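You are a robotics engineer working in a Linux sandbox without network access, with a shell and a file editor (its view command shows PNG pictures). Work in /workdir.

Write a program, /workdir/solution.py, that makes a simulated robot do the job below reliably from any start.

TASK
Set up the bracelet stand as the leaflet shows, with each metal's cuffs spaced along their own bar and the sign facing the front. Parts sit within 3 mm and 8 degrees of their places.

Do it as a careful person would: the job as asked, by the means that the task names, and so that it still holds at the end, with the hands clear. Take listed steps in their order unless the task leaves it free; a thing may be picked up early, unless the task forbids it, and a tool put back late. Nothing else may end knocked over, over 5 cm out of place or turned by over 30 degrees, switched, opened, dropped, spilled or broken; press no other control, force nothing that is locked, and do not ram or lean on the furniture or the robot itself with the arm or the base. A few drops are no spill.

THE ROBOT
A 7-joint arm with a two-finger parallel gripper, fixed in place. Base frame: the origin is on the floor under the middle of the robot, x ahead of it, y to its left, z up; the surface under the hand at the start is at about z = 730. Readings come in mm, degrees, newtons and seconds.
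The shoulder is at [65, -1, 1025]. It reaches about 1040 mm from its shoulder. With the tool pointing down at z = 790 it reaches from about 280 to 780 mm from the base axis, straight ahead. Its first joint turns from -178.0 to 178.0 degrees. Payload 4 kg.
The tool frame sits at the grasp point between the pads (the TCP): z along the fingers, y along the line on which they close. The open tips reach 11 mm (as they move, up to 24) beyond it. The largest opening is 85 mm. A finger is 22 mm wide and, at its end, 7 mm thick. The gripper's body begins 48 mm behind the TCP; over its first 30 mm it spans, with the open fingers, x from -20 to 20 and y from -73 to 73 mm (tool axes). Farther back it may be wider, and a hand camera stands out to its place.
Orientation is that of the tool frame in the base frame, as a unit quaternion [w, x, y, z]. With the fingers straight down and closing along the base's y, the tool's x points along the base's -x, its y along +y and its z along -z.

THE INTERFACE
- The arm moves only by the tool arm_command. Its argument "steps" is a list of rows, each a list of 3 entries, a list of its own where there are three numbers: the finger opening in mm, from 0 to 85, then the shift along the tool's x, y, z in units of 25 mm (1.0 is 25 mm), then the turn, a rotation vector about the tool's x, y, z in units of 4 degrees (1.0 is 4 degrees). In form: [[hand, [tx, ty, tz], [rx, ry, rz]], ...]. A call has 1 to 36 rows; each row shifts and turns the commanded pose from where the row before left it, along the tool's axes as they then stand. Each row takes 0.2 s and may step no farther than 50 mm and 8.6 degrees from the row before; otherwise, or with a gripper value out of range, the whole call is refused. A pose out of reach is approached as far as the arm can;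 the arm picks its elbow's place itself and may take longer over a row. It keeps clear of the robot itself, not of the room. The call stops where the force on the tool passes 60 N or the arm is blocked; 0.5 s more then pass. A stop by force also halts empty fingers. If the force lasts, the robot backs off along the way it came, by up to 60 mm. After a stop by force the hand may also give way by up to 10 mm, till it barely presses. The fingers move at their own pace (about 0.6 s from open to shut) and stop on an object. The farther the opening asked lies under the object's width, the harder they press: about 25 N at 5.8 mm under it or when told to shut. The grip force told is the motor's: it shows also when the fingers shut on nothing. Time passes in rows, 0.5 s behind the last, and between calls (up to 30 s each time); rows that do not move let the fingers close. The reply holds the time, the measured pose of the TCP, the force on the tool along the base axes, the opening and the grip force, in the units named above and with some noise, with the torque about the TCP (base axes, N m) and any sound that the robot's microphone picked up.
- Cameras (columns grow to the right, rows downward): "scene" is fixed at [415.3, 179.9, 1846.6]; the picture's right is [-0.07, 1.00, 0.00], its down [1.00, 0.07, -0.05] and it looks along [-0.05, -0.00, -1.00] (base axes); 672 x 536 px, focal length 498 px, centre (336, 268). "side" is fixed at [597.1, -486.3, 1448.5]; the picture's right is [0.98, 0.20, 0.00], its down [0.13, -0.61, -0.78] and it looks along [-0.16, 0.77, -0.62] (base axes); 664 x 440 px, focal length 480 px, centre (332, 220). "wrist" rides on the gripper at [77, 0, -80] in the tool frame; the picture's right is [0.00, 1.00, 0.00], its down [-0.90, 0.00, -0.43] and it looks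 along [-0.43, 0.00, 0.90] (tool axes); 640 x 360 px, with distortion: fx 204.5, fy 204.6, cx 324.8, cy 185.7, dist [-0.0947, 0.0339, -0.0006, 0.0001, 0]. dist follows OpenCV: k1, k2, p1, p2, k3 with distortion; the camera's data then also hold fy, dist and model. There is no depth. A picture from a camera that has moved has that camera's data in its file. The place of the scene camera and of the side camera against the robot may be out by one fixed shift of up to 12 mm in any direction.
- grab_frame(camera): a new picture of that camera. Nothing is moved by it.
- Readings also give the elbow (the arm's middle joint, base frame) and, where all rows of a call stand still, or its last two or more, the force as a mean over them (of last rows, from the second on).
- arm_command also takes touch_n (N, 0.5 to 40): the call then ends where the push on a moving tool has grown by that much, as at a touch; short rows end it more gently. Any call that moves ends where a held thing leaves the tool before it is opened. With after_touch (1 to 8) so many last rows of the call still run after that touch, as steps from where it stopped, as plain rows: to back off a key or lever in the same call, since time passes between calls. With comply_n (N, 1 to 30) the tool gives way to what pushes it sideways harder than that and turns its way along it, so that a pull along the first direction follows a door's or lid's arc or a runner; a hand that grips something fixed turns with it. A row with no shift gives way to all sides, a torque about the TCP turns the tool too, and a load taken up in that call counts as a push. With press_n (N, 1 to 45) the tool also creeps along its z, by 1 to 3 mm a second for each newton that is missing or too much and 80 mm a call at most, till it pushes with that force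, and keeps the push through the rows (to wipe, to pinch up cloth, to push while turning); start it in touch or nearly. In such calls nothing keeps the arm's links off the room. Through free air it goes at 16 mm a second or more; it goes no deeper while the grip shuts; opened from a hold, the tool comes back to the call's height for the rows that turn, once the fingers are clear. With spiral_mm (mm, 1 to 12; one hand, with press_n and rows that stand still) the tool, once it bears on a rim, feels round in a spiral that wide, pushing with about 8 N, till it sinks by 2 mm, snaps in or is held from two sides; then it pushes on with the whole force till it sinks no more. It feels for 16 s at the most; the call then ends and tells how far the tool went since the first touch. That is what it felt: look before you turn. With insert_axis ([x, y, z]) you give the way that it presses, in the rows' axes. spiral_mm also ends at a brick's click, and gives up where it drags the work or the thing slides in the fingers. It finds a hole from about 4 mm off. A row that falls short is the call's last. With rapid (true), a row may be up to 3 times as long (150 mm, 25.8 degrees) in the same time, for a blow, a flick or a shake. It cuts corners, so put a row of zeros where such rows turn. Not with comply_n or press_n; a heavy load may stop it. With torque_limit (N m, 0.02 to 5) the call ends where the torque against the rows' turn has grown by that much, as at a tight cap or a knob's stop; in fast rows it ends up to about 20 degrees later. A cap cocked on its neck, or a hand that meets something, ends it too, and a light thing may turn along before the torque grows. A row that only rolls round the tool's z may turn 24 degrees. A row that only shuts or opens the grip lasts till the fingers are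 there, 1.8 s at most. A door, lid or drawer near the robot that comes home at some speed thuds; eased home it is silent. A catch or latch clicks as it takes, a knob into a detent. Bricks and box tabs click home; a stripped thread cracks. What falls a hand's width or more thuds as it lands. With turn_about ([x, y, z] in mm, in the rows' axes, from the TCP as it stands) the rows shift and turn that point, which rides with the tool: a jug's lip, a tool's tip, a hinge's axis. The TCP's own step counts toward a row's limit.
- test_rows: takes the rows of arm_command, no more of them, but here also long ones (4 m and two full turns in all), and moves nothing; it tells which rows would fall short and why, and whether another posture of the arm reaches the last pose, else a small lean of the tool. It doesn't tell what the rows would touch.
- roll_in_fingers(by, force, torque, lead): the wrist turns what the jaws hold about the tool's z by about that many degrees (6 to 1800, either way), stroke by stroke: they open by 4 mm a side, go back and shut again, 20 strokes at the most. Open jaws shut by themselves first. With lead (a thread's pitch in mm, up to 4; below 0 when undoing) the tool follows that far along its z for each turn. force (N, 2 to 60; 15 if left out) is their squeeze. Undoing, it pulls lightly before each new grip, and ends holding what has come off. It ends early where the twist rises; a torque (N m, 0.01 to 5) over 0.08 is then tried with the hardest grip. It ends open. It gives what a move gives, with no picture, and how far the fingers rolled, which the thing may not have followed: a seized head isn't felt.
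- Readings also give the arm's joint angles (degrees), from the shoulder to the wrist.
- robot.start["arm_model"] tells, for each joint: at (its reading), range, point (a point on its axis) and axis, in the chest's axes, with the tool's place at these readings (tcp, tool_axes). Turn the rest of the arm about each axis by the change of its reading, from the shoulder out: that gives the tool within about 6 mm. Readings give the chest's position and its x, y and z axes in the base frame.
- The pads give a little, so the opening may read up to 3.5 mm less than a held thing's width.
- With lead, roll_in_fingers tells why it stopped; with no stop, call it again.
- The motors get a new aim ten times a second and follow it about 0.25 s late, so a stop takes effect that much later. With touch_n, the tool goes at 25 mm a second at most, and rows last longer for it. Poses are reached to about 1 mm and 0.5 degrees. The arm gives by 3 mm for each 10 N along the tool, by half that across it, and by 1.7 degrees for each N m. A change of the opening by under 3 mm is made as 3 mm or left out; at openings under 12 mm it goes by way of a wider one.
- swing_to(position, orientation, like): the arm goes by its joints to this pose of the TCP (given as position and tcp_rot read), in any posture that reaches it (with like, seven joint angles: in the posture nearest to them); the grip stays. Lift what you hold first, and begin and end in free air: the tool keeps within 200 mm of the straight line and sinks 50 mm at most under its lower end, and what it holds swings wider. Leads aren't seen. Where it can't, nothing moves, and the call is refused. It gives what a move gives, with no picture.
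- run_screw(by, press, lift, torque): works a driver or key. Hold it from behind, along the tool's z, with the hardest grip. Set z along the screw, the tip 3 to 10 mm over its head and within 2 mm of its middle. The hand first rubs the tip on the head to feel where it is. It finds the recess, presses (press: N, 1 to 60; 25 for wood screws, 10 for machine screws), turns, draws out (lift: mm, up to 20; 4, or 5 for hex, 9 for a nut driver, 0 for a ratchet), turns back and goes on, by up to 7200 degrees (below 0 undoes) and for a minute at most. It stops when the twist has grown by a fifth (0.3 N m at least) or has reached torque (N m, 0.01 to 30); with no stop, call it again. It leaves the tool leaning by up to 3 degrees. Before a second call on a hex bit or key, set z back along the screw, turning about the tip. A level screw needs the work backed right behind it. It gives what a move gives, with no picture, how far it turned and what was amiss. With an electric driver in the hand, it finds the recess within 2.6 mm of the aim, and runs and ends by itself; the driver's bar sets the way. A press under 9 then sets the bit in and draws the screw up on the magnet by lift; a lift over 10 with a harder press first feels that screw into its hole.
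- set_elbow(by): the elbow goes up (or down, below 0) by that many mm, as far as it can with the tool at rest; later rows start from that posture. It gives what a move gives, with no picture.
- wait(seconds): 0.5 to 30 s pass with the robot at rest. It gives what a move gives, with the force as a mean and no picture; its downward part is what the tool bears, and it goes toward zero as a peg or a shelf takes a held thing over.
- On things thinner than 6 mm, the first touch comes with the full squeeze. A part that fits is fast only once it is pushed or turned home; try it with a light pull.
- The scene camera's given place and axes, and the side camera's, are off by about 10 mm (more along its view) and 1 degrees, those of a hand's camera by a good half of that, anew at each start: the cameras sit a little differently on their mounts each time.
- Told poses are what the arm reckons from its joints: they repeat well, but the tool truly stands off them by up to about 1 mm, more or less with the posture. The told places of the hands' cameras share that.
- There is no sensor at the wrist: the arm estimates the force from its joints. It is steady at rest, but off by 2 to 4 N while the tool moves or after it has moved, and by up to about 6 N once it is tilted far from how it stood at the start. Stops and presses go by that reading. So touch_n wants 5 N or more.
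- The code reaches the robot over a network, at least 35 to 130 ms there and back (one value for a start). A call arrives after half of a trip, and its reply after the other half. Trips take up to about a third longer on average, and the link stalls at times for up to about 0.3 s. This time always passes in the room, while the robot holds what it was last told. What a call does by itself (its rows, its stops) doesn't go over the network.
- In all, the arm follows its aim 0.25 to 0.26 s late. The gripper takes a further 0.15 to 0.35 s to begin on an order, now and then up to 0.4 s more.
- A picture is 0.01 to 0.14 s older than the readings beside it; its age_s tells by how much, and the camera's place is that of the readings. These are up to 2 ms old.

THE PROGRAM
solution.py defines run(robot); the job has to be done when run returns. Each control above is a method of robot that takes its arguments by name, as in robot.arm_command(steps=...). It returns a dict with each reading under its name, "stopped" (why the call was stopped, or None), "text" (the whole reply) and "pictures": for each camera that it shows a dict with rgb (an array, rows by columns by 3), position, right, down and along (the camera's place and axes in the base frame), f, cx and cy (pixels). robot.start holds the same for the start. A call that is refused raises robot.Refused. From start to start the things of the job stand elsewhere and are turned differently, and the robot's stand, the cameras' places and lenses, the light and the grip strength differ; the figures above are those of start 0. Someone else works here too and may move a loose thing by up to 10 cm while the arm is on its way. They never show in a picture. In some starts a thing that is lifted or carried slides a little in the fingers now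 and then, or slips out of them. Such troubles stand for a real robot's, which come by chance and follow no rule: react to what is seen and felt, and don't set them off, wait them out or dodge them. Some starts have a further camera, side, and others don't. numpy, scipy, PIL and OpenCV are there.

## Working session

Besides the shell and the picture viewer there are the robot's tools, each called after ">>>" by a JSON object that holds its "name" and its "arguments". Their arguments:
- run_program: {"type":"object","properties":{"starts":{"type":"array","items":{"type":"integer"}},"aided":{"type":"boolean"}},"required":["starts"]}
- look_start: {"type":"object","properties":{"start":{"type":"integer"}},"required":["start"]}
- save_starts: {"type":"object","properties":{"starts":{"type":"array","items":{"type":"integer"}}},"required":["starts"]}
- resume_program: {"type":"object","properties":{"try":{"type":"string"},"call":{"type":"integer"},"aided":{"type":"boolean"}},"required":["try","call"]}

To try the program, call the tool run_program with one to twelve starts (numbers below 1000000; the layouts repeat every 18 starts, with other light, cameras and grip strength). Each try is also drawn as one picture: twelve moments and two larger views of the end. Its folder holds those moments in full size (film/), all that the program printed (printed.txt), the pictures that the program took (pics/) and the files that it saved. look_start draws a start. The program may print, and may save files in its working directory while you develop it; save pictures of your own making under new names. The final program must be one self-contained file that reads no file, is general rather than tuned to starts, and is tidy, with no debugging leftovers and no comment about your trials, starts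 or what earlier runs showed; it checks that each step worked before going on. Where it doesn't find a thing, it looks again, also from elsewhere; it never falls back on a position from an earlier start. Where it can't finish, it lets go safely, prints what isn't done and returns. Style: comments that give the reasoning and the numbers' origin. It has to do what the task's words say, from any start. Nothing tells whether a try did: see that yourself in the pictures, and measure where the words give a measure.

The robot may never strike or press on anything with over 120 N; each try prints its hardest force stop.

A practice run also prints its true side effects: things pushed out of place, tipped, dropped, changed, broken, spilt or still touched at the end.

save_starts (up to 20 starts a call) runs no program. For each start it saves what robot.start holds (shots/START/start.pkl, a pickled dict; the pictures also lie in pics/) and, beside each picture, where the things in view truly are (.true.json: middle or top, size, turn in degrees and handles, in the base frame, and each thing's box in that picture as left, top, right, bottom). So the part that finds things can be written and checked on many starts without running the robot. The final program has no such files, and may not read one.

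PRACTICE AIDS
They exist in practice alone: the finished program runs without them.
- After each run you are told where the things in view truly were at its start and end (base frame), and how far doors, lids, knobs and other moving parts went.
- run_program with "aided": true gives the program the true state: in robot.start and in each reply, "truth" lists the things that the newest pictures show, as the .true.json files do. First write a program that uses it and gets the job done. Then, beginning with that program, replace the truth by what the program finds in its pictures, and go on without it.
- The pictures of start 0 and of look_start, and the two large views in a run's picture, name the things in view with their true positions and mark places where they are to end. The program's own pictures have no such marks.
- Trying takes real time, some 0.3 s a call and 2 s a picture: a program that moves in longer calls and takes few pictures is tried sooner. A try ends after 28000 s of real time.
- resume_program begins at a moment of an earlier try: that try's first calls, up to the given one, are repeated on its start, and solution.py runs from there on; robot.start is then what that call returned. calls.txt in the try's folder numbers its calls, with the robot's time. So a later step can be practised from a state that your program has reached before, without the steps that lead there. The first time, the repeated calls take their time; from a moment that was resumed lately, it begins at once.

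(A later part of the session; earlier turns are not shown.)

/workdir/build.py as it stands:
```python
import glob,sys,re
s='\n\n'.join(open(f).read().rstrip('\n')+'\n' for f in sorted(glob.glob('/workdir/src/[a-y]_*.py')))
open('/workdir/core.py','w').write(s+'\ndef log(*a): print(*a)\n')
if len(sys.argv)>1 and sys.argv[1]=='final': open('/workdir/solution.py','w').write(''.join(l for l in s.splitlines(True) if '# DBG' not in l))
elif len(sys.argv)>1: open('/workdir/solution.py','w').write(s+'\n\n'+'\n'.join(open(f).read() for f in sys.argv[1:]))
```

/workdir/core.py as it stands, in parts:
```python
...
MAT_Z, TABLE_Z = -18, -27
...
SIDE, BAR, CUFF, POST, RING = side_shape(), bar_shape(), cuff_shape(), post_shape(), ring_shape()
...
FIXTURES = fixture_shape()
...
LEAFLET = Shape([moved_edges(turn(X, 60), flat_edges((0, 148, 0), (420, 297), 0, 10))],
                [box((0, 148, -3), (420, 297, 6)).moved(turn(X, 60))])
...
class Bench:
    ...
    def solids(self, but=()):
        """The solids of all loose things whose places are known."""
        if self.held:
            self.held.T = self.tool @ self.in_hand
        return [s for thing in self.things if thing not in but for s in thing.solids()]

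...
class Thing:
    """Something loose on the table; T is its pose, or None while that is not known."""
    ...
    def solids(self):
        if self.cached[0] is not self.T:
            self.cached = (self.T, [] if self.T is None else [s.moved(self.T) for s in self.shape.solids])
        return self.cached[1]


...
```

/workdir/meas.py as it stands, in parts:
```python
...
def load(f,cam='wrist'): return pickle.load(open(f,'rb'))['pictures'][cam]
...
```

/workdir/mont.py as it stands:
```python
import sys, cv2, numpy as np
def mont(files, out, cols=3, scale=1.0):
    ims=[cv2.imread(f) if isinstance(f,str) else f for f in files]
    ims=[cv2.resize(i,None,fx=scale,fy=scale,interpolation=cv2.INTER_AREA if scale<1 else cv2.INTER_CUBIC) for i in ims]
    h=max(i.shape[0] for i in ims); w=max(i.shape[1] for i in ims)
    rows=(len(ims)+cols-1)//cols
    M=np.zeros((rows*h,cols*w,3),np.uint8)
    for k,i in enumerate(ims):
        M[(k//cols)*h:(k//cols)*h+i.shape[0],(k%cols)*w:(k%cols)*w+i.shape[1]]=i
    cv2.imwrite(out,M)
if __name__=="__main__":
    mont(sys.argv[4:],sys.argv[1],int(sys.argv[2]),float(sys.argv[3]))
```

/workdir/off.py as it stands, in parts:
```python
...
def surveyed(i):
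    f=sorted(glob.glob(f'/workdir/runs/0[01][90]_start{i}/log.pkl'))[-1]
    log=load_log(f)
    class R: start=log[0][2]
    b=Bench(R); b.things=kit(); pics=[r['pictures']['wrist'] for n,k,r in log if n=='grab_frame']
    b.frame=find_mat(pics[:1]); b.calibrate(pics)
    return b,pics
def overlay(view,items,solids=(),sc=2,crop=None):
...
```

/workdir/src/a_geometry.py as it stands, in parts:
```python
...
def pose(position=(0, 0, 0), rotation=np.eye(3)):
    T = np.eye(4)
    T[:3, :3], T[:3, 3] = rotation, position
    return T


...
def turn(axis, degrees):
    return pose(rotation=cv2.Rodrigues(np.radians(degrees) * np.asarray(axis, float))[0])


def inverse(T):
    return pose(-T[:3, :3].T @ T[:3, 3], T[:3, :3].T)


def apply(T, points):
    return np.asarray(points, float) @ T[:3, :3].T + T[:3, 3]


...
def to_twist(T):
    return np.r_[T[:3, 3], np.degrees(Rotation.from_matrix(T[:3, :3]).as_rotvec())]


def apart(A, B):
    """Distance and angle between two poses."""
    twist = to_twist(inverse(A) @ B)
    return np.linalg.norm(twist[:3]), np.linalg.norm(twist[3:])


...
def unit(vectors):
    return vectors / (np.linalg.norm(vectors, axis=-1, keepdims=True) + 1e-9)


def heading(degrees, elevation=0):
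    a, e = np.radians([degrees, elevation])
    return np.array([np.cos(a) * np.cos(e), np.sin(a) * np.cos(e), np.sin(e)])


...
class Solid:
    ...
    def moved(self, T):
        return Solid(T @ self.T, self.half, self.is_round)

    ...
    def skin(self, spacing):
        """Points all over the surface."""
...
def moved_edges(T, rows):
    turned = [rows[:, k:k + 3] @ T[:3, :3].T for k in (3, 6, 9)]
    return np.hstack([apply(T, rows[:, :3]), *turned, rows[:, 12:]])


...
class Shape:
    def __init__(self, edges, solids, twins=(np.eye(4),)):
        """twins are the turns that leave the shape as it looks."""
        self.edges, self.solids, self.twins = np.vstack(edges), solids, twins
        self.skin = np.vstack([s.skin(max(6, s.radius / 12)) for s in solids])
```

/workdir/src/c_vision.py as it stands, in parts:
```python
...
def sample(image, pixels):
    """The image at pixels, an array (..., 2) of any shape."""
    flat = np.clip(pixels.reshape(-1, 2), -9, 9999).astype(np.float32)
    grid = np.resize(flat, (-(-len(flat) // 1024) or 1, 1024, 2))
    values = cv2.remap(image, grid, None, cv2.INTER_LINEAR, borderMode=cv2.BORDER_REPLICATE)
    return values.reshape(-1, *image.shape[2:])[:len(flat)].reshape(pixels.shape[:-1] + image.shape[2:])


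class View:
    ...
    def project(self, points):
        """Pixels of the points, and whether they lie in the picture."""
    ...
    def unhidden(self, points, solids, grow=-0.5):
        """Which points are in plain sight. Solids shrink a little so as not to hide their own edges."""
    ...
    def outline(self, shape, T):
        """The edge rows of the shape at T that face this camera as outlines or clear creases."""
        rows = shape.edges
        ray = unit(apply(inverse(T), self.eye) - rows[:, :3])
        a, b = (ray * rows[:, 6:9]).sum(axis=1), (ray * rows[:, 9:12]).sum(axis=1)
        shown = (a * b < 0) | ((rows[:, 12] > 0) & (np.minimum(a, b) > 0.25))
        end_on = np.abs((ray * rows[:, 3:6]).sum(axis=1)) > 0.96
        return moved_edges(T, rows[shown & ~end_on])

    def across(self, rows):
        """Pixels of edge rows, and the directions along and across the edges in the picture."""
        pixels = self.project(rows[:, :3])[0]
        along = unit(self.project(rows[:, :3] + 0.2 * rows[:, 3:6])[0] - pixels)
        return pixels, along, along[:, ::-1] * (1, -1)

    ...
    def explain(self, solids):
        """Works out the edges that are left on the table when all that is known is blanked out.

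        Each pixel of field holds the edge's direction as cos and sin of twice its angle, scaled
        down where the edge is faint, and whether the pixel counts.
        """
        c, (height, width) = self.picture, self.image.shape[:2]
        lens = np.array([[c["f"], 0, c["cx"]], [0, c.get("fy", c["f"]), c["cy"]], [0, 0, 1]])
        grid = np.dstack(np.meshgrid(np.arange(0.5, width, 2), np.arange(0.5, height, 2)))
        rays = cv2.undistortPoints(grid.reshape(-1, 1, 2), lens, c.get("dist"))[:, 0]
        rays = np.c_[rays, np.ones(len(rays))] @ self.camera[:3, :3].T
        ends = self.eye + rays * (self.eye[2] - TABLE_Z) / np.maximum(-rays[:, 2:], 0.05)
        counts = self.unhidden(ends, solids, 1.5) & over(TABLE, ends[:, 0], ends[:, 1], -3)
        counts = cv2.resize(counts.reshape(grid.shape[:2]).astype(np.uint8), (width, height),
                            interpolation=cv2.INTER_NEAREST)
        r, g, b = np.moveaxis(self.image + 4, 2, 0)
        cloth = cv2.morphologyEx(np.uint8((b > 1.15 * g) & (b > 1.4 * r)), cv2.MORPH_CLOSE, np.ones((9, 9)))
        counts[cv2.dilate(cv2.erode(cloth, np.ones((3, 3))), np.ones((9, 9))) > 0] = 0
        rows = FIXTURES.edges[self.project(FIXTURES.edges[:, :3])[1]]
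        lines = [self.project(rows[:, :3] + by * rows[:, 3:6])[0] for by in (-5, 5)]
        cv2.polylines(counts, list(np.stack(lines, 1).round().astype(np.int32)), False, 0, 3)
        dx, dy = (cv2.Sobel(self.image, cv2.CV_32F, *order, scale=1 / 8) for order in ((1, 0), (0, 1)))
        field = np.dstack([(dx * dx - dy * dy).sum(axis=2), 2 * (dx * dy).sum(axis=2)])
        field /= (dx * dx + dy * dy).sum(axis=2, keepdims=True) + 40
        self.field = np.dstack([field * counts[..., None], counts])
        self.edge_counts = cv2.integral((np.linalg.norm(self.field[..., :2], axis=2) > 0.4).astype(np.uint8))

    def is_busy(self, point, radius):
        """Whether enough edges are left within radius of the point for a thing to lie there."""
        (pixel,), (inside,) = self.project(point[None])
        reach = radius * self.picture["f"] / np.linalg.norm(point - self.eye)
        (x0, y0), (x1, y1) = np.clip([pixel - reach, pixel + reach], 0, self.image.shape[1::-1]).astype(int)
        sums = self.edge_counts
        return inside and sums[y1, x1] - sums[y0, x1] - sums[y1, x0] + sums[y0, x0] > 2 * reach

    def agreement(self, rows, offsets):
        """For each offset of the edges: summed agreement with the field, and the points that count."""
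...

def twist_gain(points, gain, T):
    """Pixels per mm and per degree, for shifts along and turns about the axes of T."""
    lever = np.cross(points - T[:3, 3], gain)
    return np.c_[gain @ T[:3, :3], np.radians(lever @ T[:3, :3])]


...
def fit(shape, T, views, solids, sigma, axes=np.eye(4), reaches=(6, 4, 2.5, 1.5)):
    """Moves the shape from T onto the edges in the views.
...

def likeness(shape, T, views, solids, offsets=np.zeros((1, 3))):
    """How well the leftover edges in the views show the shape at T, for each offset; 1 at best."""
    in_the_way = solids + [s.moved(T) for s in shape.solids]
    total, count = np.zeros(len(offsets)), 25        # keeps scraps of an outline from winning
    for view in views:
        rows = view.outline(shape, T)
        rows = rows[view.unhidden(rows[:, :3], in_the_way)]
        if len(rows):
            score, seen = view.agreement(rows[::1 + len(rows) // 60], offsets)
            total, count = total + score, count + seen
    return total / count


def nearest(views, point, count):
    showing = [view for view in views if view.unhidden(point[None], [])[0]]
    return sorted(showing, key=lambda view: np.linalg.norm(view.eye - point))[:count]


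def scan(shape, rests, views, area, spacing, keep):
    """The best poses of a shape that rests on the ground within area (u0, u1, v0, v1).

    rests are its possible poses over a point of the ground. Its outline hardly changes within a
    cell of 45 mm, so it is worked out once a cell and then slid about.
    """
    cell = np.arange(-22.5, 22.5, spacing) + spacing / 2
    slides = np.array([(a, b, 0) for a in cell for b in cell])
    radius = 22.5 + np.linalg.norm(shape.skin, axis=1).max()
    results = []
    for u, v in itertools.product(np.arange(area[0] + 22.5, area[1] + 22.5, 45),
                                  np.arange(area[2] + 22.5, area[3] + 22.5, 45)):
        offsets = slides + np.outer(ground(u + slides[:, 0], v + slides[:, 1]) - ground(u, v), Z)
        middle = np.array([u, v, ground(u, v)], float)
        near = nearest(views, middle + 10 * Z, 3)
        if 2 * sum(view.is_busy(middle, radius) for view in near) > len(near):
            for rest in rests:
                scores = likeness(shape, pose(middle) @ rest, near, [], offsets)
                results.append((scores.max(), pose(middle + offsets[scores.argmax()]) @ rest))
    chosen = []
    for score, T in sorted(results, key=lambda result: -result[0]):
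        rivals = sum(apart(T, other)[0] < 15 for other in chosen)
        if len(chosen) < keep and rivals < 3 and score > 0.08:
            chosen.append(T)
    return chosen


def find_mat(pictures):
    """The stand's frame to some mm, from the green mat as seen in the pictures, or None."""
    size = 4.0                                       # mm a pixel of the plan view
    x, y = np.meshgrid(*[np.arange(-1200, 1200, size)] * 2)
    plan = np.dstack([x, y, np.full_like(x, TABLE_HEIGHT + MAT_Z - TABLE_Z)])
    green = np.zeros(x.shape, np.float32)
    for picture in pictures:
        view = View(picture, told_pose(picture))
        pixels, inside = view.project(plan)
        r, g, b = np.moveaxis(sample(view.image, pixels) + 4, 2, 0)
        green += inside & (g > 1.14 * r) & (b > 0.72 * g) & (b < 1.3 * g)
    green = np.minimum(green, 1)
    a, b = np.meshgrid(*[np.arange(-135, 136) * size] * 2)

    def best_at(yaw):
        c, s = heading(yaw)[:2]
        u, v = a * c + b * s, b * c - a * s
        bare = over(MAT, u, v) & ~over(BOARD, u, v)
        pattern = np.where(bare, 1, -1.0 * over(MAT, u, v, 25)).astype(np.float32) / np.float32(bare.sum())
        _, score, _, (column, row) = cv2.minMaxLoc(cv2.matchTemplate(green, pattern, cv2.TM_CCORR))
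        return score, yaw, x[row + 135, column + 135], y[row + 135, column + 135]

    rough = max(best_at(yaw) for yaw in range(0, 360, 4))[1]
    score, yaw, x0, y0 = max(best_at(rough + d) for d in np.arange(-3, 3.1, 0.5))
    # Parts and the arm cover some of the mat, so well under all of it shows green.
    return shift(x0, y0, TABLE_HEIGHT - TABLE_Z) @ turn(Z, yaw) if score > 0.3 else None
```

```bash
cd /workdir && cp -r src src_v1 && python3 - <<'E'
p='src/c_vision.py'; s=open(p).read()
s=s.replace("""        self.edge_counts = cv2.integral((np.linalg.norm(self.field[..., :2], axis=2) > 0.4).astype(np.uint8))
""","")
a=s.index("    def is_busy("); b=s.index("def twist_gain")
s=s[:a]+'''    def agreement(self, rows):
        """The summed agreement of the edges with the field, and how many of their points count."""
        pixels, _, normal = self.across(rows)
        doubled = np.c_[normal[:, 0] ** 2 - normal[:, 1] ** 2, 2 * normal[:, 0] * normal[:, 1]]
        field = sample(self.field, pixels)
        return np.array([(field[:, :2] * doubled).sum(), field[:, 2].sum()])

    def evidence(self, points, blur):
        """Which points the field shows, and for those the six numbers that, multiplied with
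        products(d, d), give the agreement of an edge that runs along d through the point."""
        pixels, shown = self.project(points)
        field = sample(cv2.GaussianBlur(self.field, (0, 0), blur), pixels[shown])
        shown[shown] = field[:, 2] > 0.3
        field = field[field[:, 2] > 0.3]
        ray = unit(points[shown] - self.eye)
        x = unit(np.cross(self.camera[:3, 1], ray))
        y = np.cross(ray, x)
        form = field[:, :1] * (products(y, y) - products(x, x)) - 2 * field[:, 1:2] * products(x, y)
        return shown, form


def products(a, b):
    """The six entries of the symmetric product of vectors, scaled so that dot products hold."""
    i, j = [0, 1, 2, 0, 0, 1], [0, 1, 2, 1, 2, 2]
    return (a[:, i] * b[:, j] + a[:, j] * b[:, i]) / np.sqrt([4, 4, 4, 2, 2, 2])


'''+s[b:]
a=s.index("def likeness("); b=s.index("def nearest")
s=s[:a]+'''def likeness(shape, T, views, solids):
    """How well the leftover edges in the views show the shape at T; 1 at best."""
    in_the_way = solids + [s.moved(T) for s in shape.solids]
    sums = np.array([0.0, 50])                       # keeps scraps of an outline from winning
    for view in views:
        rows = view.outline(shape, T)
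        rows = rows[view.unhidden(rows[:, :3], in_the_way)]
        if len(rows):
            sums += view.agreement(rows)
    return sums[0] / sums[1]


'''+s[b:]
a=s.index("def scan("); b=s.index("def find_mat")
s=s[:a]+'''def scan(shape, turns, views, low, high, spacing, keep):
    """The poses, with the shape's middle between low and high, that the leftover edges vote for.

    The edges of all views are gathered in a grid over the table. They meet in the same cells only
    where they truly are, so sliding the turned shape through the grid finds it at any height.
    """
    rows = shape.edges[np.linspace(0, len(shape.edges) - 1, 90).astype(int)]
    turned = [moved_edges(R @ pose(-shape.middle), rows) for R in turns]
    cells = np.round([edges[:, :3] / spacing for edges in turned]).astype(int)
    first = cells.min(axis=(0, 1))
    size = np.ceil(np.subtract(high, low) / spacing).astype(int) + 1
    whole = size + cells.max(axis=(0, 1)) - first
    points = low + spacing * (first + np.indices(whole).reshape(3, -1).T)
    grid, counts = np.zeros((len(points), 6), np.float32), np.ones(len(points), np.float32)
    free = np.flatnonzero(points[:, 2] > TABLE_Z - spacing)
    for view in views:
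        shown, form = view.evidence(points[free], spacing / 3.5)
        grid[free[shown]] += form
        counts[free[shown]] += 1
    grid = (grid / counts[:, None]).reshape(*whole, 6)
    best, which = np.full(size, -np.inf, np.float32), np.zeros(size, int)
    for k, (edges, corners) in enumerate(zip(turned, cells - first)):
        votes = np.zeros(size, np.float32)
        for corner, form in zip(corners, products(edges[:, 3:6], edges[:, 3:6]).astype(np.float32)):
            votes += grid[tuple(map(slice, corner, corner + size))] @ form
        which[votes > best] = k
        best = np.maximum(best, votes)
    chosen, around = [], int(10 / spacing)
    for _ in range(keep):
        cell = np.unravel_index(best.argmax(), size)
        chosen.append(pose(low + spacing * np.array(cell)) @ turns[which[cell]] @ pose(-shape.middle))
        best[tuple(slice(max(c - around, 0), c + around + 1) for c in cell)] = -np.inf
    return chosen


'''+s[b:]
open(p,'w').write(s)
p='src/a_geometry.py'; s=open(p).read()
s=s.replace("""        self.skin = np.vstack([s.skin(max(6, s.radius / 12)) for s in solids])
""","""        self.skin = np.vstack([s.skin(max(6, s.radius / 12)) for s in solids])
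        self.middle = (self.skin.min(axis=0) + self.skin.max(axis=0)) / 2
        self.radius = np.linalg.norm(self.skin - self.middle, axis=1).max()
""")
open(p,'w').write(s)
E
cat > t12.py <<'E'
from off import *
def turns(axis,leans,step,spins):
    base=turn(np.cross(axis,Z),90)
    out=[]
    for lean in leans:
        n=max(1,int(np.ceil(360*np.sin(np.radians(lean))/step-1e-6)))
        for a in np.arange(n)*360/n:
            for sp in spins: out.append(turn(Z,a)@turn(Y,lean)@turn(Z,sp)@base)
    return out
for i in map(int,sys.argv[1:]):
    b,pics=surveyed(i); views=[b.view(p) for p in pics]; L,PT,c=pickle.load(open(f'v/s{i}.pkl','rb'))
    t=time.time()
    for v in views: v.explain(b.solids([b.things[-1]]))
    cs=scan(LEAFLET,[turn(Z,y) for y in range(-20,21,2)],views,(-90,270,100),(135,455,115),5,4)
    f=max([fit(LEAFLET,T,views,[],(20,20,3,1,0.2,4),reaches=(9,6,4,2.5)) for T in cs],key=lambda r:r[1])
    print(i,'L',np.round(apart(f[0],L),1),round(f[1],2),round(time.time()-t,1),end=' ')
    b.things[-1].T=L
    for shape,tt,z,truth in ((POST,turns(Z,(0,),12,(0,)),(8,42),[PT]),(RING,turns(Z,(0,35,60,90),40,(0,)),(-24,12),[T for T,_ in c[:2]])):
        t=time.time(); others=b.solids()+FIXTURES.solids[2:]
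        for v in views: v.explain(others)
        cs=scan(shape,tt,views,(-530,-180,z[0]),(595,405,z[1]),2.5,20)
        print([[k for k,T in enumerate(cs) if apart(T,G)[0]<8][:1] for G in truth],[round(min(apart(T,G)[0] for T in cs),1) for G in truth],round(time.time()-t,1),end=' ')
        b.things.append(Thing('p',shape,truth[0]))
    print(flush=True)
E
python3 build.py; export OMP_NUM_THREADS=1 OPENBLAS_NUM_THREADS=1; (python3 t12.py 0 1 2 3 4 5 6 7 8 > v/o1.txt 2>&1 & python3 t12.py 9 10 11 12 13 14 15 16 17 > v/o2.txt 2>&1; wait); cat v/o1.txt v/o2.txt | sed 's/np.float64//g'
```

```text
0 L [0. 0.] 0.99 1.4 [[0]] [(2.6)] 9.0 [[0], [2]] [(2.8), (4.9)] 13.2 
1 L [0.2 0.1] 0.93 1.3 [[0]] [(4.3)] 8.0 [[1], [0]] [(2.2), (2.2)] 12.7 
2 L [0.1 0.1] 1.0 1.3 [[0]] [(3.1)] 8.1 [[0], [1]] [(1.6), (2.3)] 12.5 
3 L [0. 0.] 0.99 1.4 [[0]] [(2.4)] 8.3 [[0], [1]] [(2.8), (0.9)] 15.0 
4 L [0.1 0.1] 1.0 1.4 [[10]] [(4.1)] 8.1 [[0], [1]] [(4.8), (5.3)] 13.0 
5 L [0.1 0.1] 1.0 1.4 [[0]] [(1.5)] 7.9 [[0], []] [(0.8), (13.9)] 14.1 
6 L [0.1 0. ] 0.99 1.4 [[0]] [(3.5)] 7.6 [[0], [1]] [(0.9), (2.5)] 12.4 
7 L [0.1 0. ] 1.0 1.3 [[0]] [(1.0)] 8.5 [[0], [1]] [(1.0), (0.8)] 12.9 
8 L [0.1 0.1] 1.0 1.5 [[0]] [(4.1)] 8.2 [[0], [5]] [(2.6), (3.1)] 13.3 
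9 L [0. 0.] 1.0 1.4 [[2]] [(2.8)] 9.1 [[0], [1]] [(4.3), (5.0)] 13.5 
10 L [0. 0.] 0.99 1.3 [[0]] [(1.8)] 7.9 [[0], [1]] [(4.5), (5.0)] 13.1 
11 L [0.1 0. ] 1.0 1.3 [[0]] [(1.4)] 8.3 [[0], [1]] [(5.7), (3.4)] 12.6 
12 L [0. 0.] 0.98 1.3 [[0]] [(4.0)] 7.7 [[3], []] [(5.2), (92.8)] 14.1 
13 L [0.2 0.1] 0.96 1.5 [[0]] [(3.6)] 8.3 [[0], [1]] [(2.7), (1.6)] 12.7 
14 L [0.1 0. ] 0.99 1.4 [[0]] [(1.9)] 8.2 [[0], [7]] [(2.3), (2.2)] 12.8 
15 L [0.1 0.1] 0.99 1.5 [[0]] [(1.2)] 8.1 [[0], [1]] [(0.8), (2.3)] 13.9 
16 L [0.1 0. ] 1.0 1.3 [[1]] [(1.0)] 8.4 [[0], [1]] [(1.7), (1.7)] 12.8 
17 L [0.1 0.1] 1.0 1.4 [[0]] [(1.9)] 8.0 [[0], [3]] [(2.1), (1.8)] 12.6 
```

```bash
cd /workdir && python3 - <<'E'
p='src/c_vision.py'; s=open(p).read()
s=s.replace("""        rows = shape.edges
        ray = unit(apply(inverse(T), self.eye) - rows[:, :3])
        a, b = (ray * rows[:, 6:9]).sum(axis=1), (ray * rows[:, 9:12]).sum(axis=1)
        shown = (a * b < 0) | ((rows[:, 12] > 0) & (np.minimum(a, b) > 0.25))
        end_on = np.abs((ray * rows[:, 3:6]).sum(axis=1)) > 0.96
        return moved_edges(T, rows[shown & ~end_on])
""","""        return moved_edges(T, shape.outline(apply(inverse(T), self.eye)))
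""")
s=s.replace('''        """The edge rows of the shape at T that face this camera as outlines or clear creases."""
''','')
s=s.replace("""    rows = shape.edges[np.linspace(0, len(shape.edges) - 1, 90).astype(int)]
    turned = [moved_edges(R @ pose(-shape.middle), rows) for R in turns]
""","""    turned = []
    for R in turns:                                  # 90 of the edge points that show from above
        rows = np.vstack([shape.outline(300 * heading(a, 62) @ R[:3, :3]) for a in range(0, 360, 72)])
        turned.append(moved_edges(R @ pose(-shape.middle), rows[np.linspace(0, len(rows) - 1, 90).astype(int)]))
""")
open(p,'w').write(s)
p='src/a_geometry.py'; s=open(p).read()
s=s.rstrip('\n')+'''

    def outline(self, eye):
        """The edge rows that face the eye as outlines or as clear creases."""
        rows = self.edges
        ray = unit(eye - rows[:, :3])
        a, b = (ray * rows[:, 6:9]).sum(axis=1), (ray * rows[:, 9:12]).sum(axis=1)
        shown = (a * b < 0) | ((rows[:, 12] > 0) & (np.minimum(a, b) > 0.25))
        end_on = np.abs((ray * rows[:, 3:6]).sum(axis=1)) > 0.96
        return rows[shown & ~end_on]
'''
open(p,'w').write(s)
E
sed -i 's/2.5,20)/2.5,40)/; s/print(\[\[k for k,T/print([T[:3,3].round().astype(int).tolist() for T in cs[:6]] if i in (4,5,12) else "",[[k for k,T/' t12.py
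python3 build.py; export OMP_NUM_THREADS=1 OPENBLAS_NUM_THREADS=1; (python3 t12.py 0 4 5 8 > v/o1.txt 2>&1 & python3 t12.py 9 12 14 17 > v/o2.txt 2>&1; wait); cat v/o1.txt v/o2.txt | sed 's/np.float64//g'
cat > t10.py <<'E'
from off import *
ims=[]
for i in (12,5):
    b,pics=surveyed(i); views=[b.view(p) for p in pics]; L,PT,c=pickle.load(open(f'v/s{i}.pkl','rb'))
    b.things[-1].T=L; b.things.append(Thing('p',POST,PT))
    T=c[1][0]; print(to_twist(T))
    for v in nearest(views,T[:3,3],3):
        v.explain(b.solids()+FIXTURES.solids[2:])
        a=overlay(v,[(RING,T)],sc=5,crop=(T[:3,3],22)); ims.append(a)
        v.picture=dict(v.picture,rgb=np.dstack([np.linalg.norm(v.field[...,:2],axis=2)*255]*2+[(1-v.field[...,2])*150]).astype(np.uint8))
        ims.append(overlay(v,[],sc=5,crop=(T[:3,3],22)))
mont(ims,'v/a.png',6,1)
E
python3 t10.py
```

```text
0 L [0.1 0. ] 0.99 1.5  [[0]] [(1.9)] 8.3  [[0], [2]] [(1.8), (1.6)] 12.5 
4 L [0.1 0.1] 1.0 1.3 [[415, -38, -14], [155, 215, -14], [415, -32, -2], [175, -158, -6], [-165, 160, -14], [225, 262, -2]] [[]] [(8.8)] 8.3 [[152, 220, -24], [415, -35, -12], [152, 218, -12], [415, -32, 1], [418, -35, -24], [110, 152, -16]] [[0], [1]] [(1.2), (3.0)] 12.8 
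5 L [0.1 0.1] 1.0 1.5 [[-15, 170, -4], [195, 132, -14], [-15, 168, 8], [192, 132, -2], [-20, 170, -16], [185, 132, 11]] [[0]] [(1.5)] 10.2 [[195, 135, -14], [192, 135, -2], [188, 135, 11], [110, 152, -16], [-12, 175, -24], [208, 135, -22]] [[0], [6]] [(0.8), (1.8)] 14.2 
8 L [0.1 0.1] 1.0 1.2  [[0]] [(1.4)] 8.1  [[0], [2]] [(0.7), (1.4)] 12.6 
9 L [0. 0.] 1.0 1.3  [[0]] [(1.8)] 8.3  [[1], [0]] [(1.4), (1.7)] 12.6 
12 L [0. 0.] 0.98 1.3 [[-52, 175, -6], [-52, 175, 6], [-65, 175, 4], [215, 240, 14], [-45, 175, 18], [-65, 178, -9]] [[0]] [(1.6)] 8.2 [[365, 195, -22], [175, 152, -16], [110, 152, -19], [235, 200, -22], [322, 260, -19], [415, 280, -12]] [[0], [3]] [(5.8), (3.0)] 13.0 
14 L [0.1 0. ] 0.99 1.5  [[1]] [(1.6)] 10.3  [[0], [2]] [(0.4), (3.2)] 13.6 
17 L [0.1 0.1] 1.0 1.3  [[0]] [(1.7)] 8.1  [[0], [2]] [(2.1), (1.8)] 12.5 
[234.85 198.81 -18.8  -27.48  29.35  86.08]
[ 270.34 -163.39  -23.02    0.02    0.02    0.  ]
```

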